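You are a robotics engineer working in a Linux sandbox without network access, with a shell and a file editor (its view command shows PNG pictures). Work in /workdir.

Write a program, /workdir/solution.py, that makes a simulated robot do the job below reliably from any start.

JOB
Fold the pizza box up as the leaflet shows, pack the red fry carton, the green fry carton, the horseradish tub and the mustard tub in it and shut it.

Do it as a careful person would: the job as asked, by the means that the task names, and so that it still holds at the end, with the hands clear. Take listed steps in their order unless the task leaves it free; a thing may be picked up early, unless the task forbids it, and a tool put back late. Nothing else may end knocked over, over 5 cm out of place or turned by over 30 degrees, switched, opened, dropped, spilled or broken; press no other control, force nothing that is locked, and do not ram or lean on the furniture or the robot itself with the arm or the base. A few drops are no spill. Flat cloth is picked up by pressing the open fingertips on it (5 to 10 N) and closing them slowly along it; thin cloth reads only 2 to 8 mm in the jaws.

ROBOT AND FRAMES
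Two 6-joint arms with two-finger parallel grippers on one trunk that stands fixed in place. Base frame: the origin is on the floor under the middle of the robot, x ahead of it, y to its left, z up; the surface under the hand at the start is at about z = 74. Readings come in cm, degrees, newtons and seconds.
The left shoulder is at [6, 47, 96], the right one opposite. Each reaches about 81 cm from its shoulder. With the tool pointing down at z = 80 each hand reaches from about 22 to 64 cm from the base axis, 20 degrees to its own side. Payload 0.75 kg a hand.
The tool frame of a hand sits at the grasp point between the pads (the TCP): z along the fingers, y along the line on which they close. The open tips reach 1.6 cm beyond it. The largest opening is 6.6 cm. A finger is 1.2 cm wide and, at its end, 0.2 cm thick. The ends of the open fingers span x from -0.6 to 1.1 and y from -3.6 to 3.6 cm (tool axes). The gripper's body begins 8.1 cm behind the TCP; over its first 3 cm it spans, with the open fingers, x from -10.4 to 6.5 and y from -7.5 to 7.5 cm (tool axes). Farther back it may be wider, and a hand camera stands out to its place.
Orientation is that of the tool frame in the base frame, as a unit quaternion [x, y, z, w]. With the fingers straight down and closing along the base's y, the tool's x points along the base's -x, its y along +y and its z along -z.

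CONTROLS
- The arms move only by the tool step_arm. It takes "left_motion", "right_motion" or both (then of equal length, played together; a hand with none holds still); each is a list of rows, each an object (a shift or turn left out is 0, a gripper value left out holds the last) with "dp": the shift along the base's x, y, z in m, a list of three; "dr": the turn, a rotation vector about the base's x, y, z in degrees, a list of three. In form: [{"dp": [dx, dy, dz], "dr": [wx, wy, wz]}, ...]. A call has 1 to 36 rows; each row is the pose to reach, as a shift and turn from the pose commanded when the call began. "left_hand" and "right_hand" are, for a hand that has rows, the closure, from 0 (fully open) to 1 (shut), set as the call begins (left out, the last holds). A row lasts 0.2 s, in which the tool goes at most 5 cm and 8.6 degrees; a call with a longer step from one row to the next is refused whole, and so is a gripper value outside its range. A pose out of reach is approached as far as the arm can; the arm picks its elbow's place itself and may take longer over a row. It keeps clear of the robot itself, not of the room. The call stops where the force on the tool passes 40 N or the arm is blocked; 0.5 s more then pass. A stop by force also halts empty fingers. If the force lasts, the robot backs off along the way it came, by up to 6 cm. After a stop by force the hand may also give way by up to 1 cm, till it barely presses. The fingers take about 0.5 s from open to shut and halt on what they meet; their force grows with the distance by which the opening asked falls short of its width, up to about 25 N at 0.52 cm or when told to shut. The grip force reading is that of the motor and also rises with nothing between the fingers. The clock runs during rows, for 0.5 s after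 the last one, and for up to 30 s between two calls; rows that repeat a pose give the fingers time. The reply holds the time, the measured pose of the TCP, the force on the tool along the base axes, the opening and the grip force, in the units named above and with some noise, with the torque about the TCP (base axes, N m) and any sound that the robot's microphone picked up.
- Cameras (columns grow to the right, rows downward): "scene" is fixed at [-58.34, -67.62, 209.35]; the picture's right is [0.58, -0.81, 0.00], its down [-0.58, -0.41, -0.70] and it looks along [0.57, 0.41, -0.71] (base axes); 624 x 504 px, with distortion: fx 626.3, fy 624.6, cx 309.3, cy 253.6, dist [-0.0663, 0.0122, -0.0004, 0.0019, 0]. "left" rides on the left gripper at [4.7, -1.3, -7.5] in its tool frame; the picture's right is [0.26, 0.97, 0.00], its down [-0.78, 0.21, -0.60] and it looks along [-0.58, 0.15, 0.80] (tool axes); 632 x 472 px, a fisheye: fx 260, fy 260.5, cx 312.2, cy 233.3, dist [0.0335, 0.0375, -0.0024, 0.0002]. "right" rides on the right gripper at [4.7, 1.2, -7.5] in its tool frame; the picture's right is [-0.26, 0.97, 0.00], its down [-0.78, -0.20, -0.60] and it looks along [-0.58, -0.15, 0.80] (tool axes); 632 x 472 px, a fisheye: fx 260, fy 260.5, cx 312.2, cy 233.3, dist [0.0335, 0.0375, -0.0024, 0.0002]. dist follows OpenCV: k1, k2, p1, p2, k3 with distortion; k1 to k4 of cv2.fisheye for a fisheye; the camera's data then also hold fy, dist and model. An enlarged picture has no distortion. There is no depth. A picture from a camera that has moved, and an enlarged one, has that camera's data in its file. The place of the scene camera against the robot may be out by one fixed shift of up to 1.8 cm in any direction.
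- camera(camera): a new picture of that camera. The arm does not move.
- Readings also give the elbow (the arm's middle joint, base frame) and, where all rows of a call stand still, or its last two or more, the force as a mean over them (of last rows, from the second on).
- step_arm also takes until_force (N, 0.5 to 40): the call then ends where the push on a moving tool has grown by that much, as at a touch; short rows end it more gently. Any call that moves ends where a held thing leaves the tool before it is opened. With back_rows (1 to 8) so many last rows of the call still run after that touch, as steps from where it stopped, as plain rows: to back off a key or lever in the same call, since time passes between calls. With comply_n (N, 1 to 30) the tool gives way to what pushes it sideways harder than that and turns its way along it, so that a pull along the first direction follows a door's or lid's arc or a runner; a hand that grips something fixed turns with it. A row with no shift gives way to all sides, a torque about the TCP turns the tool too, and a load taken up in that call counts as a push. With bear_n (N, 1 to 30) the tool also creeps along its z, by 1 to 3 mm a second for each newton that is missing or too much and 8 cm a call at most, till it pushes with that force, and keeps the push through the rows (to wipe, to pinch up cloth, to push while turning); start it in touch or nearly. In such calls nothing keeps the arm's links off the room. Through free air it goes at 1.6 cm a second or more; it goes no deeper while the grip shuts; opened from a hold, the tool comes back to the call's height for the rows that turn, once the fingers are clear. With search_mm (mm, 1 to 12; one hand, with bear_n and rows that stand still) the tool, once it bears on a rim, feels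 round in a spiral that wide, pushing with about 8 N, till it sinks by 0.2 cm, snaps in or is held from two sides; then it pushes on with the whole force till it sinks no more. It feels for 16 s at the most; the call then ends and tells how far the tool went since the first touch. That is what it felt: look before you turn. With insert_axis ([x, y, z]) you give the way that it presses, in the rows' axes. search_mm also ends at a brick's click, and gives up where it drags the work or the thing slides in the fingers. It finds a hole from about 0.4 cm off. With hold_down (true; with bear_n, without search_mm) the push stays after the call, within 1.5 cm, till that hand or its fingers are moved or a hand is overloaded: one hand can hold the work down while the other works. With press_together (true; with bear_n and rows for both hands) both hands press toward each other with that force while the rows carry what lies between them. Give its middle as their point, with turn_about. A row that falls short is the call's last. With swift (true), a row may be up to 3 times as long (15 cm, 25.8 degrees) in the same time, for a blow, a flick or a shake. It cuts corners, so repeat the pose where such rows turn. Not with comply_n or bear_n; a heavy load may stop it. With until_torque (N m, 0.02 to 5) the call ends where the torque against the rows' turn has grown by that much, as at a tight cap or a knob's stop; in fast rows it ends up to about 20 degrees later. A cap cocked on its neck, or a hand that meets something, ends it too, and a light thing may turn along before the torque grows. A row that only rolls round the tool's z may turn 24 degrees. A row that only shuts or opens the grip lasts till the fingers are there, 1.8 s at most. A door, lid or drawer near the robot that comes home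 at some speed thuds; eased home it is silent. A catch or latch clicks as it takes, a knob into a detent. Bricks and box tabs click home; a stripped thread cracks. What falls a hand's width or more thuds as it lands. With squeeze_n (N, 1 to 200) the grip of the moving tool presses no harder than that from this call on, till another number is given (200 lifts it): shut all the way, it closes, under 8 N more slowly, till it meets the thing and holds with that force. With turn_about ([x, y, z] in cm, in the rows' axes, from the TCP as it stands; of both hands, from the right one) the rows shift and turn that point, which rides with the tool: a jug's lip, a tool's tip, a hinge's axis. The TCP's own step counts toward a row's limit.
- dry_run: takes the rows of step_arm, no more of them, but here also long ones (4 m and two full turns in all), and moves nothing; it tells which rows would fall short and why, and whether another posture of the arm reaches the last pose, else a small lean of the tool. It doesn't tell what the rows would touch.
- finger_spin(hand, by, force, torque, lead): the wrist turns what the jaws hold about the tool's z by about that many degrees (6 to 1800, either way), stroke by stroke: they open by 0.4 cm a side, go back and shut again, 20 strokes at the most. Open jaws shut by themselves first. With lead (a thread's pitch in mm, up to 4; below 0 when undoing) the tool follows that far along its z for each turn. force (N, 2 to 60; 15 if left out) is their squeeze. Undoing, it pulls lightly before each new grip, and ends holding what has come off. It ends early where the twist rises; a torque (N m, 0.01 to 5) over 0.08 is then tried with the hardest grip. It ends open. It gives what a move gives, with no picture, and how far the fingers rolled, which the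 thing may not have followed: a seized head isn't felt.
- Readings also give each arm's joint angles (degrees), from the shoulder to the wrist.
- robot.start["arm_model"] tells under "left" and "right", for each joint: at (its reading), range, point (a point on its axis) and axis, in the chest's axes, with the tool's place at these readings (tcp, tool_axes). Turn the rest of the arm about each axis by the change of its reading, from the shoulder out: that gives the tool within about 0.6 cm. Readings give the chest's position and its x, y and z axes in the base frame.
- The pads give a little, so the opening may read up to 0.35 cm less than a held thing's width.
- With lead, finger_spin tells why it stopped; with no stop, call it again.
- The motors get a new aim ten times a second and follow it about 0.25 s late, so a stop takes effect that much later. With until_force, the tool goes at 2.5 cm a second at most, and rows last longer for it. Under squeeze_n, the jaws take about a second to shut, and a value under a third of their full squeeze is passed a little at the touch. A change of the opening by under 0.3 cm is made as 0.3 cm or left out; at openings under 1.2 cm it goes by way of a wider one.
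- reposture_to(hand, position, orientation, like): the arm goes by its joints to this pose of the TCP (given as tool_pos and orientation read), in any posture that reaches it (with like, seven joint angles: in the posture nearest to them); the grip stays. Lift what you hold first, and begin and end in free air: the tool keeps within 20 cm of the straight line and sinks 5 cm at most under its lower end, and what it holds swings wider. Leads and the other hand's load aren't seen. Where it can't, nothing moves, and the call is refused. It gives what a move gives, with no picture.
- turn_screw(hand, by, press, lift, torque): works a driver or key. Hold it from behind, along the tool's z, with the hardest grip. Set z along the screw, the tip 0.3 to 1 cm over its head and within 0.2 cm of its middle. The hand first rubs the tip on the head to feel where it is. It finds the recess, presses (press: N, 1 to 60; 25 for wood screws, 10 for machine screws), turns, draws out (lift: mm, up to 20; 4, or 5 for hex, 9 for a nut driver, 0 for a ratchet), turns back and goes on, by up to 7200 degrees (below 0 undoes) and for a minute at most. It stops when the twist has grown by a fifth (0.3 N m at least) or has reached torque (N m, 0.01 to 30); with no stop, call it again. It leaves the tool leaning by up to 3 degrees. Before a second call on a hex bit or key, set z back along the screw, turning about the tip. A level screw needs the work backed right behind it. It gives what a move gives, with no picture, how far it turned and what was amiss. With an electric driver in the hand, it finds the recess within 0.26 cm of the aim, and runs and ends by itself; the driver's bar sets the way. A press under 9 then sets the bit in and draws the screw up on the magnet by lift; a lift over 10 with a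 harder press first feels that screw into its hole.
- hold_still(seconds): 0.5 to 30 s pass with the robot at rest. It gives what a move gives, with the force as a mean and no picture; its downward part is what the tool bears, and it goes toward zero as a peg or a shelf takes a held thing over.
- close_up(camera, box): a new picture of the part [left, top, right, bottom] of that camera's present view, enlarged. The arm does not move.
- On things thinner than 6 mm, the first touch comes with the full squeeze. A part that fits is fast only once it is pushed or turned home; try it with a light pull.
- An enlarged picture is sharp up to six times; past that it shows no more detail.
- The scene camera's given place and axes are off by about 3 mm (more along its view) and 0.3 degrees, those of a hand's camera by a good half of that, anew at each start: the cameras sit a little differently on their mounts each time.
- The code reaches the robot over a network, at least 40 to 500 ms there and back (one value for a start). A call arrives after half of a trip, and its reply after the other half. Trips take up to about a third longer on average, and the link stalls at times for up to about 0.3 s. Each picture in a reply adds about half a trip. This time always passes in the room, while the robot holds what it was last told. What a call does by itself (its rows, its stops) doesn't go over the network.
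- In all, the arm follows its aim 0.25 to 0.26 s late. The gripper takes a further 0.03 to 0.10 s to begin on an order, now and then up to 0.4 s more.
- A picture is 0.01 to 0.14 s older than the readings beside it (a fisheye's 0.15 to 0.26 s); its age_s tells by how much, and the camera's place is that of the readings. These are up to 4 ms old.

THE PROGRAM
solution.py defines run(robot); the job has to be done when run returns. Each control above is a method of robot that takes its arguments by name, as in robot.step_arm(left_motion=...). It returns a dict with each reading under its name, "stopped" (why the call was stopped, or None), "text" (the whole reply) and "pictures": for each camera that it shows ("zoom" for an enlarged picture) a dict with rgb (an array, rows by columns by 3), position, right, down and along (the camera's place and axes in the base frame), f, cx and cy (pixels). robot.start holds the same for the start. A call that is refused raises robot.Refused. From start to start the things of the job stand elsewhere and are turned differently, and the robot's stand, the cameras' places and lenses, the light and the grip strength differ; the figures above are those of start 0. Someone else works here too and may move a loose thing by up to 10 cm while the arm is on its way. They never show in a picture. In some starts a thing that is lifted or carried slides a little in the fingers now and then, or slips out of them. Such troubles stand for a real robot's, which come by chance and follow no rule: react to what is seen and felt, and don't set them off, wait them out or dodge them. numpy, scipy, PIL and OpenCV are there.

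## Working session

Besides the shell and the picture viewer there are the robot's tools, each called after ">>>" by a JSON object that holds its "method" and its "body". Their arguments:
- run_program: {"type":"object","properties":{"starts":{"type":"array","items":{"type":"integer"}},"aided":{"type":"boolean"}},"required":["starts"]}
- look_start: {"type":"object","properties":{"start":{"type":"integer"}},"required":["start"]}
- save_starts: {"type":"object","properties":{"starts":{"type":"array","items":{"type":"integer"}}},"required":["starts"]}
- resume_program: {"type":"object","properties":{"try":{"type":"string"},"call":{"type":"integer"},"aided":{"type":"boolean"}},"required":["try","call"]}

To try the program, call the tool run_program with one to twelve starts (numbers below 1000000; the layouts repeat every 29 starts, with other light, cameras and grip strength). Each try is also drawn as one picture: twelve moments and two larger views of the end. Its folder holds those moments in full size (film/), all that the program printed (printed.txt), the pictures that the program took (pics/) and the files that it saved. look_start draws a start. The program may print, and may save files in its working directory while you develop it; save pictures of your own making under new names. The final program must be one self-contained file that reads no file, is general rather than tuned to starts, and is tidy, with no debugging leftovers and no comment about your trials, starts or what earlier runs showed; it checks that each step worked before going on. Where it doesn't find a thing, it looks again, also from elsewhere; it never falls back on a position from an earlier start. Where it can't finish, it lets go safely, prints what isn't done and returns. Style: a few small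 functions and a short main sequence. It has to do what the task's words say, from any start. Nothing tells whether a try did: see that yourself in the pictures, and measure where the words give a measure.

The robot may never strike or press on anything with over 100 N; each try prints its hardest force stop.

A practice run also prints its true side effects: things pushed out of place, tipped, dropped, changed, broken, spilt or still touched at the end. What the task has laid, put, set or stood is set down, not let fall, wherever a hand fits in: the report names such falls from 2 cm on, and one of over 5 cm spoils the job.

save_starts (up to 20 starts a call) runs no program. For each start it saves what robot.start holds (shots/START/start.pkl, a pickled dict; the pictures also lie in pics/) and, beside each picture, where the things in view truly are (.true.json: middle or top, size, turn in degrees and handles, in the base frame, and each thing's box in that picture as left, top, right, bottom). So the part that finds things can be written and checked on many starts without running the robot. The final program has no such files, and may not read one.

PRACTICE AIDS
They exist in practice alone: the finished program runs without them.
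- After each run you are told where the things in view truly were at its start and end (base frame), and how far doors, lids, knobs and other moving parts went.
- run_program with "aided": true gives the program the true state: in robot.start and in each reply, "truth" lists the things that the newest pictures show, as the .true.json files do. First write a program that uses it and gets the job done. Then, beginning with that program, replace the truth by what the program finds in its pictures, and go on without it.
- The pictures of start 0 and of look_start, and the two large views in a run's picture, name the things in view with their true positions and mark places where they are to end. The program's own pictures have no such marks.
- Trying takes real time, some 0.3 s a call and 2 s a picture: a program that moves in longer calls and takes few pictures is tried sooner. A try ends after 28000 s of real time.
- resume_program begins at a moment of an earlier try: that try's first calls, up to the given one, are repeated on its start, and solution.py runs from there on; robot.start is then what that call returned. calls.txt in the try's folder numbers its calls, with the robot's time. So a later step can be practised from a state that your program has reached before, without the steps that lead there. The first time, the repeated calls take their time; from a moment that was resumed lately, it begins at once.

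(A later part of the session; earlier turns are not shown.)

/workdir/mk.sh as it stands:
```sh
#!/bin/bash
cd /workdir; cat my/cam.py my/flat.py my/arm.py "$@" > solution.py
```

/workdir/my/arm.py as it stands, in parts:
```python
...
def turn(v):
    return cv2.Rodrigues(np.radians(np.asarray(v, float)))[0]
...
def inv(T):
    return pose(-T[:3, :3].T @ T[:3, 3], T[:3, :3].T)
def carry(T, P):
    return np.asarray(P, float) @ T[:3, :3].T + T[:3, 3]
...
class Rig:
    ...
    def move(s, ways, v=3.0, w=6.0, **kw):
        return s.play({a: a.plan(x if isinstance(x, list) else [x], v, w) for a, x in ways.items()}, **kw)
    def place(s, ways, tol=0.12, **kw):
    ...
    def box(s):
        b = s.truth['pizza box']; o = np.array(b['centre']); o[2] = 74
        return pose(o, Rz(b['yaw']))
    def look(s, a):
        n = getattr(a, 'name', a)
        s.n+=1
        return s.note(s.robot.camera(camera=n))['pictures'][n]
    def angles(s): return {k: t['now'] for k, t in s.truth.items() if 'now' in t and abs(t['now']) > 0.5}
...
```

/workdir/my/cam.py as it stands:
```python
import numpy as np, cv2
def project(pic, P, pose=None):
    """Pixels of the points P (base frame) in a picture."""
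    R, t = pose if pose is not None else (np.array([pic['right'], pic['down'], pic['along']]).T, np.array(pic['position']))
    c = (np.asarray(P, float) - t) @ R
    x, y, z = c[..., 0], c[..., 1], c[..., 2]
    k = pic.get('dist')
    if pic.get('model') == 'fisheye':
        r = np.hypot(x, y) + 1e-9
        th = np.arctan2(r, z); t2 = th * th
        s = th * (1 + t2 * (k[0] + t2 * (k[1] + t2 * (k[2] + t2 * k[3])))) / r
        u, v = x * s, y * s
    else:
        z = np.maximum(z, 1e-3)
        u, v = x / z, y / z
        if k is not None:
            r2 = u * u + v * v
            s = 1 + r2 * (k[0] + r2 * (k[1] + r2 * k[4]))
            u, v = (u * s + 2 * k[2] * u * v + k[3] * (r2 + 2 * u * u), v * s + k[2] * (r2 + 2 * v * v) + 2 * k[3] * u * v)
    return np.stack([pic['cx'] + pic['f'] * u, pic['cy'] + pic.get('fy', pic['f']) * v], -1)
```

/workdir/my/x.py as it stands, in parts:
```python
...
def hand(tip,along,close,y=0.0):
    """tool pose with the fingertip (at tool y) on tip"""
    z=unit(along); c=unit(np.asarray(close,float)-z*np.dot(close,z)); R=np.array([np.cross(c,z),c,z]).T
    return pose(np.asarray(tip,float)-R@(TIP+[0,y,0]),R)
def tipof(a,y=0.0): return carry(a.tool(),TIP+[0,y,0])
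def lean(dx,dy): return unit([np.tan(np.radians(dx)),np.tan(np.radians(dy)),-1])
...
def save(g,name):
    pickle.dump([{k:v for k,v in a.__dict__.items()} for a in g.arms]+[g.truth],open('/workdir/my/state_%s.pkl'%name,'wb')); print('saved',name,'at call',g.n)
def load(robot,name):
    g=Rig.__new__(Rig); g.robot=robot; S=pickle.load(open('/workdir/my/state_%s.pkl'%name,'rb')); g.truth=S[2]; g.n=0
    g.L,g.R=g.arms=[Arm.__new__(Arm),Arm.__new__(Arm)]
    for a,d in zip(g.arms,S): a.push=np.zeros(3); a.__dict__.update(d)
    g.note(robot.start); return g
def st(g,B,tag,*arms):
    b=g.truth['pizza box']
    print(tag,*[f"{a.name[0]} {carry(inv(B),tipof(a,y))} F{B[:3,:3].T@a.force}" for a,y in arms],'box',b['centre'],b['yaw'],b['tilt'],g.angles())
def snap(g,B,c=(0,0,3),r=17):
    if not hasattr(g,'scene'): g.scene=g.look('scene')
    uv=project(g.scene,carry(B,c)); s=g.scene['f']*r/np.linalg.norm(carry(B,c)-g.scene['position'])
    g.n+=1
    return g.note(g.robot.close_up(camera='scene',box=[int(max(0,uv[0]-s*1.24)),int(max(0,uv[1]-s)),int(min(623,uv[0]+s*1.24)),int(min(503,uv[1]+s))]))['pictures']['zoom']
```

>>> {"method": "resume_program", "body": {"try": "runs/011_start5", "call": 10, "aided": true}}

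```text
start 5: the program ran to its end; ended at 51 s after 24 calls; force stops 0; side effects: fry box is still touched; picture: runs/017_start5/film.png
truly, at the start (base frame, cm): pizza box middle [41.1, 10.1, 74.1], turned -168.0 degrees; red fry carton middle [51.9, -34.3, 75.2], turned -29.0 degrees; pizza box inside top [41.2, 9.9, 74.3], turned -168.0 degrees; green fry carton middle [68.0, -22.2, 75.2], turned 116.0 degrees; horseradish tub middle [34.0, 35.9, 75.3], turned -116.0 degrees; mustard tub middle [47.6, 41.4, 75.3], turned 103.0 degrees; pizza box front wall middle [38.6, 22.1, 74.1], turned to -0.0 degrees (shut 90.0, open 0.0); pizza box wall top middle [38.0, 25.1, 74.1], turned to -0.0 degrees (shut 90.0, open 0.0); pizza box inner wall middle [37.4, 27.9, 74.1], turned to -0.0 degrees (shut 90.0, open 0.0); pizza box left front ear middle [50.2, 24.5, 74.1], turned to -0.0 degrees (shut 90.0, open 0.0); pizza box right front ear middle [27.1, 19.6, 74.1], turned to -0.0 degrees (shut 90.0, open 0.0); pizza box right back ear middle [32.1, -4.3, 74.1], turned to 0.0 degrees (shut 90.0, open 0.0); pizza box left side middle [52.7, 12.5, 74.1], turned to 0.0 degrees (shut 90.0, open 0.0); pizza box right lid wing middle [35.6, -16.1, 74.1], turned to 0.0 degrees (shut 90.0, open 0.0); pizza box right side middle [29.6, 7.6, 74.1], turned to 0.0 degrees (shut 90.0, open 0.0); pizza box back wall middle [43.7, -2.0, 74.1], turned to -0.0 degrees (shut 90.0, open 0.0)
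truly, at the end (base frame, cm): pizza box middle [40.9, 10.2, 74.1], turned -167.0 degrees; red fry carton middle [51.9, -34.3, 75.2], turned -29.0 degrees; pizza box inside top [41.0, 10.0, 74.3], turned -167.0 degrees; green fry carton middle [68.0, -22.2, 75.2], turned 116.0 degrees; horseradish tub middle [34.0, 35.9, 75.3], turned -116.0 degrees; mustard tub middle [47.6, 41.4, 75.3], turned 103.0 degrees; pizza box back wall middle [43.8, -1.8, 74.1], turned to 0.0 degrees (shut 90.0, open 0.0); pizza box left side middle [52.4, 12.9, 74.1], turned to 0.0 degrees (shut 90.0, open 0.0); pizza box left front ear middle [49.6, 24.8, 74.2], turned to -0.0 degrees (shut 90.0, open 0.0); pizza box right back ear middle [32.3, -4.4, 74.2], turned to 0.0 degrees (shut 90.0, open 0.0); pizza box left back ear middle [55.2, 1.0, 74.2], turned to 0.0 degrees (shut 90.0, open 0.0); pizza box right side middle [29.4, 7.5, 74.2], turned to 0.0 degrees (shut 90.0, open 0.0); pizza box lid middle [46.5, -13.3, 74.1], turned to -0.0 degrees (shut 90.0, open 0.0); pizza box front wall middle [38.1, 22.2, 74.2], turned to 0.2 degrees (shut 90.0, open 0.0); pizza box right lid wing middle [36.1, -16.1, 74.2], turned to 0.0 degrees (shut 90.0, open 0.0); pizza box wall top middle [37.4, 25.1, 74.2], turned to -0.0 degrees (shut 90.0, open 0.0)
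truly, parts that move: pizza box front wall turns from 90 (shut) to 0 (open) degrees: -0 at the start, -0 to 0.2 on the way, 0.2 at the end; pizza box wall top turns from 90 (shut) to 0 (open) degrees: -0 at the start, -0 to -0 on the way, -0 at the end; pizza box inner wall turns from 90 (shut) to 0 (open) degrees: -0 at the start, -0 to -0 on the way, -0 at the end; pizza box left front ear turns from 90 (shut) to 0 (open) degrees: -0 at the start, -0 to -0 on the way, -0 at the end; pizza box right front ear turns from 90 (shut) to 0 (open) degrees: -0 at the start, -0 to -0 on the way, -0 at the end; pizza box right back ear turns from 90 (shut) to 0 (open) degrees: 0 at the start, 0 to 0 on the way, 0 at the end; pizza box left side turns from 90 (shut) to 0 (open) degrees: 0 at the start, 0 to 0 on the way, 0 at the end; pizza box right lid wing turns from 90 (shut) to 0 (open) degrees: 0 at the start, 0 to 0 on the way, 0 at the end
hold r [0.11 6.82 0.67] F[ 6.15  3.91 13.5 ] box [41.2, 10.1, 74.1] -168.0 0 {}
above l [-15.34  -5.05   2.55] F[-10.19   8.81  -3.5 ] box [41.2, 10.1, 74.1] -168.0 0 {}
0 l [-15.27  -5.08   0.11] F[-1.1   1.56  2.5 ] box [41.2, 10.1, 74.1] -168.0 0 {}
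-14.2 l [-14.74  -5.24   0.09] F[-12.53   8.39  -0.5 ] box [41.2, 10.1, 74.1] -168.0 0 {}
-13.6 l [-14.26  -5.47   0.11] F[-13.88   8.27  -2.6 ] box [41.2, 10.1, 74.1] -168.0 0 {}
-13.2 l [-14.1   -5.62   0.12] F[-13.98   6.86  -1.8 ] box [41.1, 10.2, 74.1] -168.0 0 {}
0 l [-13.95  -5.65   0.17] F[-7.29  2.26 -4.4 ] box [41.0, 10.2, 74.1] -167.0 0 {}
5 l [-13.88  -5.69   0.35] F[-8.3   2.79 -5.1 ] box [40.9, 10.2, 74.1] -167.0 0 {}
10 l [-12.9   -4.8    0.64] F[-10.35   8.54  -4.7 ] box [40.9, 10.2, 74.1] -167.0 0 {}
20 l [-12.75  -4.84   1.38] F[-10.24   9.54  -6.  ] box [40.9, 10.2, 74.1] -167.0 0 {}
30 l [-12.48  -4.99   2.21] F[-10.02   8.67  -4.6 ] box [40.9, 10.2, 74.1] -167.0 0 {}
45 l [-11.81  -5.09   3.07] F[-10.22   8.2   -3.1 ] box [40.9, 10.2, 74.1] -167.0 0 {}
60 l [-11.08  -4.9    3.83] F[-10.4    7.83  -4.3 ] box [40.9, 10.2, 74.1] -167.0 0 {}
75 l [-9.97 -4.98  4.3 ] F[-10.03   9.08  -4.6 ] box [40.9, 10.2, 74.1] -167.0 0 {}
end l [-17.02  -5.15   6.4 ] F[12.22 -9.35  1.2 ] box [40.9, 10.2, 74.1] -167.0 0 {}
```

```bash
cd /workdir; cat > my/e7.py <<'EOF'
def run(robot):
    g=load(robot,'c5'); L,R=g.arms; B=g.box()
    hold=lambda z: B@hand((0,5,z),lean(-15,-30),(1,0,0))
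    g.place({R:hold(3)},grip={R:1.0})
    g.move({R:[hold(0.6),(hold(0.28),np.array([0,0,-18.]))]},v=1); st(g,B,'hold',(R,0))
    for tilt,push in ((-25,8),(0,8),(15,12)):
        B=g.box(); print('tilt',tilt,push)
        f=lambda x,z: B@hand((x,-3,z),lean(tilt,10),(-1,0,0),3.3)
        if tilt<=0: f=lambda x,z: B@hand((x,-3,z),lean(tilt,10),(-1,0,0),0.0)
        y=3.3 if tilt>0 else -0.2
        g.place({L:f(-15.3,3)},grip={L:0.0 if tilt>0 else 1.0})
        dn=np.array([0,0,-4.]); P=B[:3,0]*push
        g.move({L:[f(-15.3,0.5),(f(-15.3,0),dn)]},v=1); st(g,B,0,(L,y))
        g.move({L:[(f(-14.5,0),dn),(f(-14.3,0),dn+P)]},v=0.3); st(g,B,'push',(L,y))
        for z in (0,0.2,0.4,0.8,1.5):
            g.move({L:(f(-14.3,z),P)},v=0.3); st(g,B,z,(L,y))
        g.move({L:f(-16,4)},v=1); st(g,B,'end',(L,y))
EOF
./mk.sh my/x.py my/e7.py
```

```text
(no output)
```

>>> {"method": "resume_program", "body": {"try": "runs/011_start5", "call": 10, "aided": true}}

```text
start 5: the program ran to its end; ended at 71 s after 36 calls; force stops 1, the hardest at 40 N; side effects: fry box is still touched; picture: runs/018_start5/film.png
truly, at the start (base frame, cm): pizza box middle [41.1, 10.1, 74.1], turned -168.0 degrees; red fry carton middle [51.9, -34.3, 75.2], turned -29.0 degrees; pizza box inside top [41.2, 9.9, 74.3], turned -168.0 degrees; green fry carton middle [68.0, -22.2, 75.2], turned 116.0 degrees; horseradish tub middle [34.0, 35.9, 75.3], turned -116.0 degrees; mustard tub middle [47.6, 41.4, 75.3], turned 103.0 degrees; pizza box front wall middle [38.6, 22.1, 74.1], turned to -0.0 degrees (shut 90.0, open 0.0); pizza box wall top middle [38.0, 25.1, 74.1], turned to -0.0 degrees (shut 90.0, open 0.0); pizza box inner wall middle [37.4, 27.9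, 74.1], turned to -0.0 degrees (shut 90.0, open 0.0); pizza box left front ear middle [50.2, 24.5, 74.1], turned to -0.0 degrees (shut 90.0, open 0.0); pizza box right front ear middle [27.1, 19.6, 74.1], turned to -0.0 degrees (shut 90.0, open 0.0); pizza box right back ear middle [32.1, -4.3, 74.1], turned to 0.0 degrees (shut 90.0, open 0.0); pizza box left side middle [52.7, 12.5, 74.1], turned to 0.0 degrees (shut 90.0, open 0.0); pizza box right lid wing middle [35.6, -16.1, 74.1], turned to 0.0 degrees (shut 90.0, open 0.0); pizza box right side middle [29.6, 7.6, 74.1], turned to 0.0 degrees (shut 90.0, open 0.0); pizza box back wall middle [43.7, -2.0, 74.1], turned to -0.0 degrees (shut 90.0, open 0.0)
truly, at the end (base frame, cm): pizza box middle [39.8, 10.4, 74.1], turned -162.0 degrees; red fry carton middle [51.9, -34.3, 75.2], turned -29.0 degrees; pizza box inside top [39.8, 10.2, 74.3], turned -162.0 degrees; green fry carton middle [68.0, -22.2, 75.2], turned 116.0 degrees; horseradish tub middle [34.0, 35.9, 75.3], turned -116.0 degrees; mustard tub middle [47.6, 41.4, 75.3], turned 103.0 degrees; pizza box back wall middle [43.6, -1.3, 74.1], turned to 0.0 degrees (shut 90.0, open 0.0); pizza box left side middle [51.0, 14.1, 74.2], turned to 0.5 degrees (shut 90.0, open 0.0); pizza box right side middle [28.5, 6.7, 74.2], turned to 0.5 degrees (shut 90.0, open 0.0); pizza box right back ear middle [32.4, -5.0, 74.2], turned to 0.3 degrees (shut 90.0, open 0.0); pizza box left back ear middle [54.8, 2.4, 74.2], turned to 0.4 degrees (shut 90.0, open 0.0); pizza box left front ear middle [47.2, 25.7, 74.2], turned to 0.3 degrees (shut 90.0, open 0.0); pizza box front wall middle [35.9, 22.1, 74.2], turned to 0.2 degrees (shut 90.0, open 0.0); pizza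 box lid middle [47.3, -12.6, 74.1], turned to -0.0 degrees (shut 90.0, open 0.0); pizza box wall top middle [35.0, 24.9, 74.2], turned to -0.1 degrees (shut 90.0, open 0.0); pizza box right front ear middle [24.7, 18.3, 74.2], turned to 0.1 degrees (shut 90.0, open 0.0)
truly, parts that move: pizza box front wall turns from 90 (shut) to 0 (open) degrees: -0 at the start, -0 to 0.5 on the way, 0.2 at the end; pizza box wall top turns from 90 (shut) to 0 (open) degrees: -0 at the start, -0.1 to -0 on the way, -0.1 at the end; pizza box inner wall turns from 90 (shut) to 0 (open) degrees: -0 at the start, -0 to -0 on the way, -0 at the end; pizza box left front ear turns from 90 (shut) to 0 (open) degrees: -0 at the start, -0 to 0.3 on the way, 0.3 at the end; pizza box right front ear turns from 90 (shut) to 0 (open) degrees: -0 at the start, -0 to 0.1 on the way, 0.1 at the end; pizza box right back ear turns from 90 (shut) to 0 (open) degrees: 0 at the start, 0 to 0.3 on the way, 0.3 at the end; pizza box left side turns from 90 (shut) to 0 (open) degrees: 0 at the start, 0 to 6.6 on the way, 0.5 at the end; pizza box right lid wing turns from 90 (shut) to 0 (open) degrees: 0 at the start, 0 to 0 on the way, 0 at the end
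hold r [-0.21  4.95  0.68] F[ 2.65  1.89 24.8 ] box [41.1, 10.1, 74.1] -168.0 0 {}
tilt -25 8
0 l [-15.04  -2.94  -0.02] F[ 9.26 -9.33 10.3 ] box [41.1, 10.1, 74.1] -168.0 0 {}
push l [-14.49  -3.     0.1 ] F[-17.91   6.16   0.4 ] box [41.1, 10.1, 74.1] -168.0 0 {}
0 l [-14.38  -3.07   0.1 ] F[-18.64   6.11  -2.7 ] box [41.1, 10.1, 74.1] -168.0 0 {}
0.2 l [-14.15  -3.18   0.17] F[-14.09   4.43  -1.3 ] box [41.0, 10.1, 74.1] -168.0 0 {}
0.4 l [-14.06  -3.21   0.21] F[-13.18   1.47  -2.9 ] box [40.9, 10.1, 74.1] -167.0 0 {}
0.8 l [-13.93  -3.35   0.22] F[-13.33   0.28  -1.5 ] box [40.9, 10.1, 74.1] -167.0 0 {}
1.5 l [-11.47  -1.48   0.42] F[-8.38  7.71 -3.6 ] box [40.8, 10.1, 74.1] -167.0 0 {}
end l [-15.86  -3.31   3.21] F[ 0.25 -0.77 -5.5 ] box [40.8, 10.1, 74.1] -167.0 0 {}
tilt 0 8
0 l [-14.99  -3.12   0.04] F[ 9.39 -9.56 10.8 ] box [40.8, 10.1, 74.1] -167.0 0 {}
push l [-14.23  -3.05   0.12] F[-18.63   3.79   0.6 ] box [40.8, 10.1, 74.1] -167.0 0 {}
0 l [-14.1   -3.12   0.07] F[-23.06   5.94   0.2 ] box [40.7, 10.1, 74.1] -167.0 0 {}
0.2 l [-13.97  -3.35   0.05] F[-12.34  -3.21  -1.9 ] box [40.6, 10.1, 74.1] -166.0 0 {}
0.4 l [-13.91  -3.39   0.14] F[-14.35  -1.72  -2.7 ] box [40.5, 10.1, 74.1] -166.0 0 {}
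0.8 l [-13.89  -3.53   0.13] F[-20.58   4.65  -5.2 ] box [40.5, 10.1, 74.1] -166.0 0 {}
1.5 l [-13.82  -3.52   0.71] F[-21.3    5.53  -5.1 ] box [40.5, 10.1, 74.1] -166.0 0 {'left side': 6.6}
end l [-15.98  -3.03   3.99] F[ 11.86 -10.43   2.2 ] box [40.4, 10.1, 74.1] -165.0 0 {}
tilt 15 12
0 l [-15.29  -3.14   0.08] F[ 1.85 -0.81  5.3 ] box [40.4, 10.2, 74.1] -165.0 0 {}
STOP stopped in row 7 (right hand): the force on the tool passed its limit at 40 N (the readings are from after the stop); the commanded pose is now the measured one
push l [-13.82  -3.     0.16] F[ 9.19 -8.57  1.5 ] box [39.6, 10.2, 74.1] -162.0 0 {}
0 l [-8.9   0.3   0.65] F[-10.23  11.65  -4.5 ] box [39.8, 10.4, 74.1] -162.0 0 {}
0.2 l [-8.69  0.18  0.76] F[-2.39  2.3  -5.  ] box [39.8, 10.4, 74.1] -162.0 0 {}
0.4 l [-8.62  0.08  0.86] F[-3.46  3.31 -5.  ] box [39.8, 10.4, 74.1] -162.0 0 {}
0.8 l [-8.61  0.14  1.25] F[-1.98  3.43 -5.  ] box [39.8, 10.4, 74.1] -162.0 0 {}
1.5 l [-8.51  0.1   1.8 ] F[ 0.43 -0.32 -4.3 ] box [39.8, 10.4, 74.1] -162.0 0 {}
end l [-16.93  -2.51   5.8 ] F[ 11.72 -11.11   1.6 ] box [39.8, 10.4, 74.1] -162.0 0 {}
```

```bash
cd /workdir; cat > my/e8.py <<'EOF'
def run(robot):
    g=load(robot,'c5'); L,R=g.arms; B=g.box()
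    def f(a,z=0.28,gapw=6.6,x=-8.45):
        return B@hand((x,-4,z),turn((0,a,0))@[0,0,-1],(-1,0,0),-gapw/2)
    def s(tag):
        st(g,B,tag,(L,-L.opening/2),(L,L.opening/2)); print('   gap',L.opening,g.last['left_grasp_force'])
    g.place({L:f(-2.5,3)},grip={L:0.0}); s('above')
    dn=np.array([0,0,-12.])
    g.move({L:[f(-2.5,0.6),(f(-2.5),dn)]},v=1); s('down')
    g.move({L:(f(-2.5),dn)},grip={L:1.0},squeeze_n=6,rest=5); s('squeezed')
    for a in (0,3,6,10,15,20,30,40):
        g.move({L:(f(a,gapw=L.opening),dn)},v=0.5,w=2); s(a)
    snap(g,B,(-10,-3,3),10); g.look(L)
EOF
./mk.sh my/x.py my/e8.py
```

```text
(no output)
```

>>> {"method": "resume_program", "body": {"try": "runs/011_start5", "call": 10, "aided": true}}

```text
start 5: the program ran to its end; ended at 46 s after 14 calls; force stops 0; side effects: fry box is still touched; picture: runs/019_start5/film.png
truly, at the start (base frame, cm): pizza box middle [41.1, 10.1, 74.1], turned -168.0 degrees; red fry carton middle [51.9, -34.3, 75.2], turned -29.0 degrees; pizza box inside top [41.2, 9.9, 74.3], turned -168.0 degrees; green fry carton middle [68.0, -22.2, 75.2], turned 116.0 degrees; horseradish tub middle [34.0, 35.9, 75.3], turned -116.0 degrees; mustard tub middle [47.6, 41.4, 75.3], turned 103.0 degrees; pizza box front wall middle [38.6, 22.1, 74.1], turned to -0.0 degrees (shut 90.0, open 0.0); pizza box wall top middle [38.0, 25.1, 74.1], turned to -0.0 degrees (shut 90.0, open 0.0); pizza box inner wall middle [37.4, 27.9, 74.1], turned to -0.0 degrees (shut 90.0, open 0.0); pizza box left front ear middle [50.2, 24.5, 74.1], turned to -0.0 degrees (shut 90.0, open 0.0); pizza box right front ear middle [27.1, 19.6, 74.1], turned to -0.0 degrees (shut 90.0, open 0.0);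 pizza box right back ear middle [32.1, -4.3, 74.1], turned to 0.0 degrees (shut 90.0, open 0.0); pizza box left side middle [52.7, 12.5, 74.1], turned to 0.0 degrees (shut 90.0, open 0.0); pizza box right lid wing middle [35.6, -16.1, 74.1], turned to 0.0 degrees (shut 90.0, open 0.0); pizza box right side middle [29.6, 7.6, 74.1], turned to 0.0 degrees (shut 90.0, open 0.0); pizza box back wall middle [43.7, -2.0, 74.1], turned to -0.0 degrees (shut 90.0, open 0.0)
truly, at the end (base frame, cm): pizza box middle [41.3, 10.1, 74.1], turned -168.0 degrees; red fry carton middle [51.9, -34.3, 75.2], turned -29.0 degrees; pizza box inside top [41.4, 10.0, 74.3], turned -168.0 degrees; green fry carton middle [68.0, -22.2, 75.2], turned 116.0 degrees; horseradish tub middle [34.0, 35.9, 75.3], turned -116.0 degrees; mustard tub middle [47.6, 41.4, 75.3], turned 103.0 degrees; pizza box left side middle [52.9, 12.6, 74.2], turned to 0.1 degrees (shut 90.0, open 0.0); pizza box left front ear middle [50.4, 24.6, 74.2], turned to 0.0 degrees (shut 90.0, open 0.0); pizza box front wall middle [38.8, 22.2, 74.2], turned to 0.0 degrees (shut 90.0, open 0.0); pizza box wall top middle [38.2, 25.1, 74.2], turned to -0.0 degrees (shut 90.0, open 0.0); pizza box right lid wing middle [35.8, -16.0, 74.2], turned to -0.0 degrees (shut 90.0, open 0.0); pizza box inner wall middle [37.6, 28.0, 74.2], turned to -0.0 degrees (shut 90.0, open 0.0); pizza box left back ear middle [55.4, 0.6, 74.2], turned to 0.0 degrees (shut 90.0, open 0.0); pizza box back wall middle [43.8, -1.9, 74.1], turned to 0.0 degrees (shut 90.0, open 0.0); pizza box right back ear middle [32.3, -4.3, 74.2], turned to 0.1 degrees (shut 90.0, open 0.0); pizza box lid middle [46.3, -13.5, 74.2], turned to -0.0 degrees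 (shut 90.0, open 0.0)
truly, parts that move: pizza box front wall turns from 90 (shut) to 0 (open) degrees: -0 at the start, -0 to -0 on the way, 0 at the end; pizza box wall top turns from 90 (shut) to 0 (open) degrees: -0 at the start, -0 to -0 on the way, -0 at the end; pizza box inner wall turns from 90 (shut) to 0 (open) degrees: -0 at the start, -0 to -0 on the way, -0 at the end; pizza box left front ear turns from 90 (shut) to 0 (open) degrees: -0 at the start, -0 to -0 on the way, 0 at the end; pizza box right front ear turns from 90 (shut) to 0 (open) degrees: -0 at the start, -0 to -0 on the way, -0 at the end; pizza box right back ear turns from 90 (shut) to 0 (open) degrees: 0 at the start, 0 to 0.1 on the way, 0.1 at the end; pizza box left side turns from 90 (shut) to 0 (open) degrees: 0 at the start, 0 to 13.2 on the way, 0.1 at the end; pizza box right lid wing turns from 90 (shut) to 0 (open) degrees: 0 at the start, 0 to 0 on the way, -0 at the end
above l [-8.44 -4.08  2.96] F[ 6.37 -5.65  1.4 ] l [-15.02  -4.07   2.64] F[ 6.37 -5.65  1.4 ] box [41.1, 10.1, 74.1] -168.0 0 {}
   gap 6.59 0.0
down l [-8.51 -4.13  0.2 ] F[-7.29  5.13 18.1 ] l [-15.09  -4.13  -0.06] F[-7.29  5.13 18.1 ] box [41.1, 10.1, 74.1] -168.0 0 {}
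   gap 6.59 0.0
squeezed l [-8.43 -4.11  0.18] F[ 4.96 -6.47 18.4 ] l [-14.3   -4.1   -0.11] F[ 4.96 -6.47 18.4 ] box [41.2, 10.1, 74.1] -168.0 0 {}
   gap 5.88 5.6
0 l [-8.46 -4.08  0.27] F[-9.23  8.51 10.4 ] l [-14.33  -4.07   0.28] F[-9.23  8.51 10.4 ] box [41.2, 10.1, 74.1] -168.0 0 {'left side': 3.2}
   gap 5.87 5.4
3 l [-8.48 -4.1   0.28] F[-8.62  7.56 10.5 ] l [-14.32  -4.09   0.57] F[-8.62  7.56 10.5 ] box [41.2, 10.1, 74.1] -168.0 0 {'left side': 6.3}
   gap 5.85 5.4
6 l [-8.51 -4.11  0.28] F[-8.43  7.01 11.  ] l [-14.32  -4.11   0.87] F[-8.43  7.01 11.  ] box [41.2, 10.1, 74.1] -168.0 0 {'left side': 9.5}
   gap 5.84 4.9
10 l [-8.47 -4.05  0.31] F[-7.78  6.66 12.6 ] l [-14.21  -4.08   1.27] F[-7.78  6.66 12.6 ] box [41.2, 10.1, 74.1] -168.0 0 {'left side': 13.2}
   gap 5.82 4.8
15 l [-8.74 -3.99  0.36] F[ 2.14 -2.91 11.8 ] l [-11.92  -4.02   1.13] F[ 2.14 -2.91 11.8 ] box [41.4, 10.0, 74.1] -168.0 0 {}
   gap 3.28 0.2
20 l [-9.12 -3.97  0.32] F[-2.32  4.48  8.2 ] l [-9.12 -3.97  0.32] F[-2.32  4.48  8.2 ] box [41.7, 10.1, 74.1] -169.0 0 {}
   gap 0.0 0.1
30 l [-8.65 -4.04  0.39] F[-10.28   7.91   7.8 ] l [-8.65 -4.04  0.39] F[-10.28   7.91   7.8 ] box [41.4, 10.2, 74.1] -168.0 0 {}
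   gap 0.0 0.1
40 l [-8.53 -4.03  0.33] F[-4.98  3.   16.6 ] l [-8.53 -4.03  0.33] F[-4.98  3.   16.6 ] box [41.3, 10.1, 74.1] -168.0 0 {}
   gap 0.0 0.1
```

```bash
cd /workdir; cat > my/e8.py <<'EOF'
def run(robot):
    g=load(robot,'c5'); L,R=g.arms; B=g.box()
    def f(a,z=0.28,gapw=6.6,x=-8.45):
        return B@hand((x,-4,z),turn((0,a,0))@[0,0,-1],(-1,0,0),-gapw/2)
    def s(tag):
        print(tag,carry(inv(B),tipof(L,-L.opening/2)),carry(inv(B),tipof(L,L.opening/2)),'F',B[:3,:3].T@L.force,'gap',L.opening,g.last['left_grasp_force'],g.truth['pizza box']['centre'],g.angles())
    g.place({L:f(-2.5,3)},grip={L:0.0}); s('above')
    dn=np.array([0,0,-15.])
    g.move({L:[f(-2.5,0.6),(f(-2.5),dn)]},v=1); s('down')
    g.move({L:(f(-2.5),dn)},grip={L:1.0},squeeze_n=12,rest=5); s('squeezed')
    for a in (3,10,15,20,25,30,40):
        g.move({L:(f(a,gapw=L.opening),dn)},v=0.5,w=2); s(a)
        if L.opening<3: break
    snap(g,B,(-10,-3,3),10); g.look(L)
EOF
./mk.sh my/x.py my/e8.py
```

```text
(no output)
```

>>> {"method": "resume_program", "body": {"try": "runs/011_start5", "call": 10, "aided": true}}

```text
start 5: the program ran to its end; ended at 43 s after 13 calls; force stops 0; side effects: fry box left side is still touched; picture: runs/020_start5/film.png
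truly, at the start (base frame, cm): pizza box middle [41.1, 10.1, 74.1], turned -168.0 degrees; red fry carton middle [51.9, -34.3, 75.2], turned -29.0 degrees; pizza box inside top [41.2, 9.9, 74.3], turned -168.0 degrees; green fry carton middle [68.0, -22.2, 75.2], turned 116.0 degrees; horseradish tub middle [34.0, 35.9, 75.3], turned -116.0 degrees; mustard tub middle [47.6, 41.4, 75.3], turned 103.0 degrees; pizza box front wall middle [38.6, 22.1, 74.1], turned to -0.0 degrees (shut 90.0, open 0.0); pizza box wall top middle [38.0, 25.1, 74.1], turned to -0.0 degrees (shut 90.0, open 0.0); pizza box inner wall middle [37.4, 27.9, 74.1], turned to -0.0 degrees (shut 90.0, open 0.0); pizza box left front ear middle [50.2, 24.5, 74.1], turned to -0.0 degrees (shut 90.0, open 0.0); pizza box right front ear middle [27.1, 19.6, 74.1], turned to -0.0 degrees (shut 90.0, open 0.0); pizza box right back ear middle [32.1, -4.3, 74.1], turned to 0.0 degrees (shut 90.0, open 0.0); pizza box left side middle [52.7, 12.5, 74.1], turned to 0.0 degrees (shut 90.0, open 0.0); pizza box right lid wing middle [35.6, -16.1, 74.1], turned to 0.0 degrees (shut 90.0, open 0.0); pizza box right side middle [29.6, 7.6, 74.1], turned to 0.0 degrees (shut 90.0, open 0.0); pizza box back wall middle [43.7, -2.0, 74.1], turned to -0.0 degrees (shut 90.0, open 0.0)
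truly, at the end (base frame, cm): pizza box middle [41.3, 10.1, 74.2], turned -167.0 degrees; red fry carton middle [51.9, -34.3, 75.2], turned -29.0 degrees; pizza box inside top [41.4, 9.9, 74.3], turned -167.0 degrees; green fry carton middle [68.0, -22.2, 75.2], turned 116.0 degrees; horseradish tub middle [34.0, 35.9, 75.3], turned -116.0 degrees; mustard tub middle [47.6, 41.4, 75.3], turned 103.0 degrees; pizza box left side middle [52.8, 12.7, 74.4], turned to 5.7 degrees (shut 90.0, open 0.0); pizza box left front ear middle [50.2, 24.6, 74.4], turned to 0.0 degrees (shut 90.0, open 0.0); pizza box front wall middle [38.6, 22.1, 74.2], turned to 0.1 degrees (shut 90.0, open 0.0); pizza box wall top middle [38.0, 25.0, 74.2], turned to -0.0 degrees (shut 90.0, open 0.0); pizza box right lid wing middle [36.1, -16.2, 74.2], turned to -0.0 degrees (shut 90.0, open 0.0); pizza box left back ear middle [55.5, 0.7, 74.4], turned to 0.0 degrees (shut 90.0, open 0.0); pizza box inner wall middle [37.3, 27.9, 74.2], turned to -0.0 degrees (shut 90.0, open 0.0); pizza box back wall middle [44.0, -2.0, 74.2], turned to 0.0 degrees (shut 90.0, open 0.0); pizza box right back ear middle [32.5, -4.5, 74.2], turned to 0.0 degrees (shut 90.0, open 0.0); pizza box lid middle [46.6, -13.5, 74.2], turned to -0.0 degrees (shut 90.0, open 0.0)
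truly, parts that move: pizza box front wall turns from 90 (shut) to 0 (open) degrees: -0 at the start, -0 to 0.2 on the way, 0.1 at the end; pizza box wall top turns from 90 (shut) to 0 (open) degrees: -0 at the start, -0 to -0 on the way, -0 at the end; pizza box inner wall turns from 90 (shut) to 0 (open) degrees: -0 at the start, -0 to -0 on the way, -0 at the end; pizza box left front ear turns from 90 (shut) to 0 (open) degrees: -0 at the start, -0 to -0 on the way, 0 at the end; pizza box right front ear turns from 90 (shut) to 0 (open) degrees: -0 at the start, -0 to -0 on the way, -0 at the end; pizza box right back ear turns from 90 (shut) to 0 (open) degrees: 0 at the start, 0 to 0.1 on the way, 0 at the end; pizza box left side turns from 90 (shut) to 0 (open) degrees: 0 at the start, 0 to 18.6 on the way, 5.7 at the end; pizza box right lid wing turns from 90 (shut) to 0 (open) degrees: 0 at the start, 0 to 0 on the way, -0 at the end
above [-8.26 -3.84  3.04] [-14.85  -3.78   2.75] F [ 7.2 -9.4  1.2] gap 6.59 0.0 [41.1, 10.1, 74.1] {}
down [-8.51 -4.12  0.22] [-15.05  -4.17  -0.08] F [ 7.78 -7.17 21.3 ] gap 6.54 0.0 [41.1, 10.1, 74.1] {}
squeezed [-8.89 -4.16  0.22] [-14.65  -4.21  -0.07] F [ 3.23 -2.12 21.7 ] gap 5.77 11.0 [41.5, 10.1, 74.1] {}
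3 [-8.88 -4.11  0.28] [-14.62  -4.16   0.56] F [-10.34   8.13  13.  ] gap 5.74 10.8 [41.5, 10.1, 74.1] {'left side': 6.3}
10 [-8.85 -4.13  0.32] [-14.47  -4.22   1.27] F [-10.73   7.7   12.4 ] gap 5.7 11.2 [41.4, 10.1, 74.1] {'left side': 13.8}
15 [-8.71 -4.12  0.33] [-14.22  -4.24   1.7 ] F [-9.75  8.   12.6 ] gap 5.68 11.2 [41.4, 10.1, 74.1] {'left side': 18.6}
20 [-8.98 -4.17  0.37] [-13.41  -4.32   1.87] F [-3.98  1.97 12.2 ] gap 4.68 0.0 [41.1, 10.0, 74.1] {'left side': 5.9}
25 [-9.12 -4.15  0.35] [-10.02  -4.17   0.72] F [-0.96  3.17  9.4 ] gap 0.98 0.2 [41.1, 10.0, 74.1] {'left side': 5.8}
```

```bash
cd /workdir; cat > my/e8.py <<'EOF'
def run(robot):
    g=load(robot,'c5'); L,R=g.arms; B=g.box()
    def f(a,z=0.28,gapw=6.6,x=-8.4):
        return B@hand((x,-4,z),turn((0,a,0))@[0,0,-1],(-1,0,0),-gapw/2)
    def s(tag):
        Bi=inv(g.box())
        print(tag,carry(Bi,tipof(L,-L.opening/2)),carry(Bi,tipof(L,L.opening/2)),'Fz',L.force[2],'gap',L.opening,g.last['left_grasp_force'],g.truth['pizza box']['centre'],g.angles())
    def arc(a0,a1,gapw): return [(f(a,gapw=gapw),dn) for a in np.linspace(a0,a1,int(abs(a1-a0)/4)+2)[1:]]
    g.place({L:f(-2.5,3)},grip={L:0.0}); s('above')
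    dn=np.array([0,0,-17.])
    g.move({L:[f(-2.5,0.6),(f(-2.5),dn)]},v=1); s('down')
    for top in (18,42):
        g.move({L:(f(-2.5),dn)},grip={L:1.0},squeeze_n=9,rest=4); s('squeezed')
        g.move({L:arc(-2.5,top,L.opening)},v=2,w=5); s(top)
        g.move({L:(f(top),dn)},grip={L:0.0},rest=1); s('open')
        g.move({L:arc(top,-2.5,6.6)},v=2,w=5); s('back')
    snap(g,B,(-10,-3,3),10)
    g.move({L:(f(-2.5),dn)},grip={L:1.0},squeeze_n=12,rest=8); s('squeezed')
    snap(g,B,(-10,-3,3),10); g.look(L)
EOF
./mk.sh my/x.py my/e8.py
```

```text
(no output)
```

>>> {"method": "resume_program", "body": {"try": "runs/011_start5", "call": 10, "aided": true}}

```text
start 5: the program ran to its end; ended at 60 s after 15 calls; force stops 0; side effects: fry box is still touched; fry box left side is still touched; picture: runs/021_start5/film.png
truly, at the start (base frame, cm): pizza box middle [41.1, 10.1, 74.1], turned -168.0 degrees; red fry carton middle [51.9, -34.3, 75.2], turned -29.0 degrees; pizza box inside top [41.2, 9.9, 74.3], turned -168.0 degrees; green fry carton middle [68.0, -22.2, 75.2], turned 116.0 degrees; horseradish tub middle [34.0, 35.9, 75.3], turned -116.0 degrees; mustard tub middle [47.6, 41.4, 75.3], turned 103.0 degrees; pizza box front wall middle [38.6, 22.1, 74.1], turned to -0.0 degrees (shut 90.0, open 0.0); pizza box wall top middle [38.0, 25.1, 74.1], turned to -0.0 degrees (shut 90.0, open 0.0); pizza box inner wall middle [37.4, 27.9, 74.1], turned to -0.0 degrees (shut 90.0, open 0.0); pizza box left front ear middle [50.2, 24.5, 74.1], turned to -0.0 degrees (shut 90.0, open 0.0); pizza box right front ear middle [27.1, 19.6, 74.1], turned to -0.0 degrees (shut 90.0, open 0.0); pizza box right back ear middle [32.1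, -4.3, 74.1], turned to 0.0 degrees (shut 90.0, open 0.0); pizza box left side middle [52.7, 12.5, 74.1], turned to 0.0 degrees (shut 90.0, open 0.0); pizza box right lid wing middle [35.6, -16.1, 74.1], turned to 0.0 degrees (shut 90.0, open 0.0); pizza box right side middle [29.6, 7.6, 74.1], turned to 0.0 degrees (shut 90.0, open 0.0); pizza box back wall middle [43.7, -2.0, 74.1], turned to -0.0 degrees (shut 90.0, open 0.0)
truly, at the end (base frame, cm): pizza box middle [41.5, 10.2, 74.1], turned -167.0 degrees; red fry carton middle [51.9, -34.3, 75.2], turned -29.0 degrees; pizza box inside top [41.6, 10.0, 74.3], turned -167.0 degrees; green fry carton middle [68.0, -22.2, 75.2], turned 116.0 degrees; horseradish tub middle [34.0, 35.9, 75.3], turned -116.0 degrees; mustard tub middle [47.6, 41.4, 75.3], turned 103.0 degrees; pizza box left side middle [52.9, 12.7, 75.1], turned to 20.2 degrees (shut 90.0, open 0.0); pizza box left front ear middle [50.2, 24.7, 75.1], turned to 0.0 degrees (shut 90.0, open 0.0); pizza box front wall middle [38.8, 22.2, 74.2], turned to 0.0 degrees (shut 90.0, open 0.0); pizza box left back ear middle [55.6, 0.8, 75.1], turned to 0.0 degrees (shut 90.0, open 0.0); pizza box right lid wing middle [36.4, -16.1, 74.2], turned to -0.0 degrees (shut 90.0, open 0.0); pizza box wall top middle [38.1, 25.1, 74.2], turned to -0.0 degrees (shut 90.0, open 0.0); pizza box inner wall middle [37.5, 28.0, 74.2], turned to -0.0 degrees (shut 90.0, open 0.0); pizza box right back ear middle [32.7, -4.4, 74.2], turned to 0.1 degrees (shut 90.0, open 0.0); pizza box back wall middle [44.2, -1.9, 74.1], turned to 0.1 degrees (shut 90.0, open 0.0); pizza box lid middle [46.9, -13.4, 74.2], turned to -0.1 degrees (shut 90.0, open 0.0)
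truly, parts that move: pizza box front wall turns from 90 (shut) to 0 (open) degrees: -0 at the start, -0 to 0.1 on the way, 0 at the end; pizza box wall top turns from 90 (shut) to 0 (open) degrees: -0 at the start, -0 to -0 on the way, -0 at the end; pizza box inner wall turns from 90 (shut) to 0 (open) degrees: -0 at the start, -0 to -0 on the way, -0 at the end; pizza box left front ear turns from 90 (shut) to 0 (open) degrees: -0 at the start, -0 to -0 on the way, 0 at the end; pizza box right front ear turns from 90 (shut) to 0 (open) degrees: -0 at the start, -0 to -0 on the way, -0 at the end; pizza box right back ear turns from 90 (shut) to 0 (open) degrees: 0 at the start, 0 to 0.1 on the way, 0.1 at the end; pizza box left side turns from 90 (shut) to 0 (open) degrees: 0 at the start, 0 to 49.7 on the way, 20.2 at the end; pizza box right lid wing turns from 90 (shut) to 0 (open) degrees: 0 at the start, 0 to 0 on the way, -0 at the end
above [-8.44 -4.09  2.95] [-15.02  -4.07   2.64] Fz 1.6 gap 6.59 0.0 [41.1, 10.1, 74.1] {}
down [-8.32 -4.09  0.22] [-14.89  -4.11  -0.06] Fz 23.9 gap 6.58 0.0 [41.1, 10.1, 74.1] {}
squeezed [-8.27 -4.1   0.22] [-14.5   -4.11  -0.06] Fz 24.1 gap 6.23 6.6 [41.2, 10.1, 74.1] {}
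18 [-8.24 -4.08  0.29] [-13.14  -4.21   1.71] Fz 15.6 gap 5.1 0.1 [41.2, 10.1, 74.1] {'left side': 2.3}
open [-8.21 -4.13  0.29] [-14.4   -4.28   2.14] Fz 18.1 gap 6.47 0.1 [40.9, 10.0, 74.1] {'left side': 2.3}
back [-8.27 -4.21  0.19] [-14.85  -4.19  -0.12] Fz 21.9 gap 6.59 0.3 [40.9, 10.0, 74.1] {'left side': 2.3}
squeezed [-8.32 -4.15  0.18] [-14.28  -4.13  -0.11] Fz 21.2 gap 5.96 7.0 [41.4, 10.2, 74.1] {'left side': 2.4}
42 [-8.27 -3.94  0.4 ] [-12.47  -4.16   3.94] Fz 22.6 gap 5.5 7.1 [41.3, 10.0, 74.1] {'left side': 49.7}
open [-8.36 -4.01  0.39] [-13.19  -4.26   4.44] Fz 18.0 gap 6.31 0.2 [41.2, 10.0, 74.1] {'left side': 20.2}
back [-8.4  -4.03  0.21] [-14.99  -3.94  -0.06] Fz 20.9 gap 6.59 0.2 [41.2, 10.1, 74.1] {'left side': 20.2}
squeezed [-8.48 -3.98  0.17] [-13.78  -3.87  -0.1 ] Fz 23.1 gap 5.31 10.4 [41.5, 10.2, 74.1] {'left side': 20.2}
```

```bash
cd /workdir; cat > my/e8.py <<'EOF'
def run(robot):
    g=load(robot,'c5'); L,R=g.arms; B=g.box()
    def f(a,z=0.28,gapw=6.6,x=-8.4):
        return B@hand((x,-4,z),turn((0,a,0))@[0,0,-1],(-1,0,0),-gapw/2)
    def s(tag):
        Bi=inv(g.box())
        print(tag,carry(Bi,tipof(L,-L.opening/2)),'Fz',L.force[2],'gap',L.opening,g.last['left_grasp_force'],g.angles())
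    def arc(a0,a1,gapw): return [(f(a,gapw=gapw),dn) for a in np.linspace(a0,a1,int(abs(a1-a0)/4)+2)[1:]]
    g.place({L:f(-2.5,3)},grip={L:0.0})
    dn=np.array([0,0,-17.])
    g.move({L:[f(-2.5,0.6),(f(-2.5),dn)]},v=1)
    for top,wait in ((18,0),(42,0),(42,0),(42,8),(42,0),(42,0)):
        g.move({L:(f(-2.5),dn)},grip={L:1.0},squeeze_n=9,rest=8); s('squeezed')
        g.move({L:arc(-2.5,top,L.opening)},v=2,w=5); s(top)
        if wait: robot.hold_still(seconds=wait); g.n+=1
        g.move({L:(f(top),dn)},grip={L:0.0},rest=1)
        g.move({L:arc(top,-2.5,6.6)},v=2,w=5); s('back')
        if g.angles().get('left side',0)>45: break
    save(g,'w5')
    snap(g,B,(-10,-3,3),10); g.look(L)
EOF
./mk.sh my/x.py my/e8.py
```

```text
(no output)
```

>>> {"method": "resume_program", "body": {"try": "runs/011_start5", "call": 10, "aided": true}}

```text
start 5: the program ran to its end; ended at 92 s after 22 calls; force stops 0; side effects: fry box is still touched; picture: runs/022_start5/film.png
truly, at the start (base frame, cm): pizza box middle [41.1, 10.1, 74.1], turned -168.0 degrees; red fry carton middle [51.9, -34.3, 75.2], turned -29.0 degrees; pizza box inside top [41.2, 9.9, 74.3], turned -168.0 degrees; green fry carton middle [68.0, -22.2, 75.2], turned 116.0 degrees; horseradish tub middle [34.0, 35.9, 75.3], turned -116.0 degrees; mustard tub middle [47.6, 41.4, 75.3], turned 103.0 degrees; pizza box front wall middle [38.6, 22.1, 74.1], turned to -0.0 degrees (shut 90.0, open 0.0); pizza box wall top middle [38.0, 25.1, 74.1], turned to -0.0 degrees (shut 90.0, open 0.0); pizza box inner wall middle [37.4, 27.9, 74.1], turned to -0.0 degrees (shut 90.0, open 0.0); pizza box left front ear middle [50.2, 24.5, 74.1], turned to -0.0 degrees (shut 90.0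, open 0.0); pizza box right front ear middle [27.1, 19.6, 74.1], turned to -0.0 degrees (shut 90.0, open 0.0); pizza box right back ear middle [32.1, -4.3, 74.1], turned to 0.0 degrees (shut 90.0, open 0.0); pizza box left side middle [52.7, 12.5, 74.1], turned to 0.0 degrees (shut 90.0, open 0.0); pizza box right lid wing middle [35.6, -16.1, 74.1], turned to 0.0 degrees (shut 90.0, open 0.0); pizza box right side middle [29.6, 7.6, 74.1], turned to 0.0 degrees (shut 90.0, open 0.0); pizza box back wall middle [43.7, -2.0, 74.1], turned to -0.0 degrees (shut 90.0, open 0.0)
truly, at the end (base frame, cm): pizza box middle [41.0, 10.2, 74.1], turned -166.0 degrees; red fry carton middle [51.9, -34.3, 75.2], turned -29.0 degrees; pizza box inside top [41.1, 10.0, 74.3], turned -166.0 degrees; green fry carton middle [68.0, -22.2, 75.2], turned 116.0 degrees; horseradish tub middle [34.0, 35.9, 75.3], turned -116.0 degrees; mustard tub middle [47.6, 41.4, 75.3], turned 103.0 degrees; pizza box left side middle [51.7, 12.9, 76.1], turned to 46.8 degrees (shut 90.0, open 0.0); pizza box left front ear middle [48.6, 24.8, 76.1], turned to 0.0 degrees (shut 90.0, open 0.0); pizza box front wall middle [38.0, 22.1, 74.2], turned to 0.0 degrees (shut 90.0, open 0.0); pizza box left back ear middle [54.7, 1.0, 76.1], turned to 0.0 degrees (shut 90.0, open 0.0); pizza box right lid wing middle [36.6, -16.2, 74.2], turned to 0.0 degrees (shut 90.0, open 0.0); pizza box wall top middle [37.3, 25.0, 74.2], turned to -0.0 degrees (shut 90.0, open 0.0); pizza box right back ear middle [32.6, -4.6, 74.2], turned to 0.1 degrees (shut 90.0, open 0.0); pizza box inner wall middle [36.5, 27.9, 74.2], turned to -0.0 degrees (shut 90.0, open 0.0); pizza box back wall middle [44.1, -1.8,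 74.1], turned to 0.0 degrees (shut 90.0, open 0.0); pizza box lid middle [47.0, -13.2, 74.2], turned to -0.0 degrees (shut 90.0, open 0.0)
truly, parts that move: pizza box front wall turns from 90 (shut) to 0 (open) degrees: -0 at the start, -0 to 0.1 on the way, 0 at the end; pizza box wall top turns from 90 (shut) to 0 (open) degrees: -0 at the start, -0 to -0 on the way, -0 at the end; pizza box inner wall turns from 90 (shut) to 0 (open) degrees: -0 at the start, -0 to -0 on the way, -0 at the end; pizza box left front ear turns from 90 (shut) to 0 (open) degrees: -0 at the start, -0 to -0 on the way, 0 at the end; pizza box right front ear turns from 90 (shut) to 0 (open) degrees: -0 at the start, -0 to -0 on the way, -0 at the end; pizza box right back ear turns from 90 (shut) to 0 (open) degrees: 0 at the start, 0 to 0.1 on the way, 0.1 at the end; pizza box left side turns from 90 (shut) to 0 (open) degrees: 0 at the start, 0 to 82.3 on the way, 46.8 at the end; pizza box right lid wing turns from 90 (shut) to 0 (open) degrees: 0 at the start, 0 to 0 on the way, 0 at the end
squeezed [-8.3  -4.1   0.22] Fz 24.2 gap 6.17 6.6 {}
18 [-8.21 -4.06  0.35] Fz 14.6 gap 5.89 6.9 {'left side': 21.7}
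back [-8.31 -4.22  0.26] Fz 20.8 gap 6.59 0.1 {'left side': 4.2}
squeezed [-8.31 -4.08  0.26] Fz 21.2 gap 5.96 7.0 {'left side': 4.1}
42 [-8.31 -3.87  0.41] Fz 21.2 gap 5.45 6.7 {'left side': 50.8}
back [-8.51 -4.01  0.21] Fz 21.4 gap 6.59 0.2 {'left side': 20.6}
squeezed [-8.6  -3.94  0.22] Fz 24.7 gap 5.28 7.3 {'left side': 20.6}
42 [-8.6  -3.7   0.46] Fz 19.4 gap 4.65 6.1 {'left side': 68.0}
back [-8.63 -3.85  0.19] Fz 20.8 gap 6.57 0.1 {'left side': 31.3}
squeezed [-8.64 -3.92  0.17] Fz 24.4 gap 4.89 7.0 {'left side': 31.3}
42 [-8.63 -3.67  0.4 ] Fz 21.0 gap 3.72 6.9 {'left side': 82.0}
back [-8.79 -3.77  0.25] Fz 19.8 gap 6.58 0.1 {'left side': 46.8}
saved w5 at call 19
```

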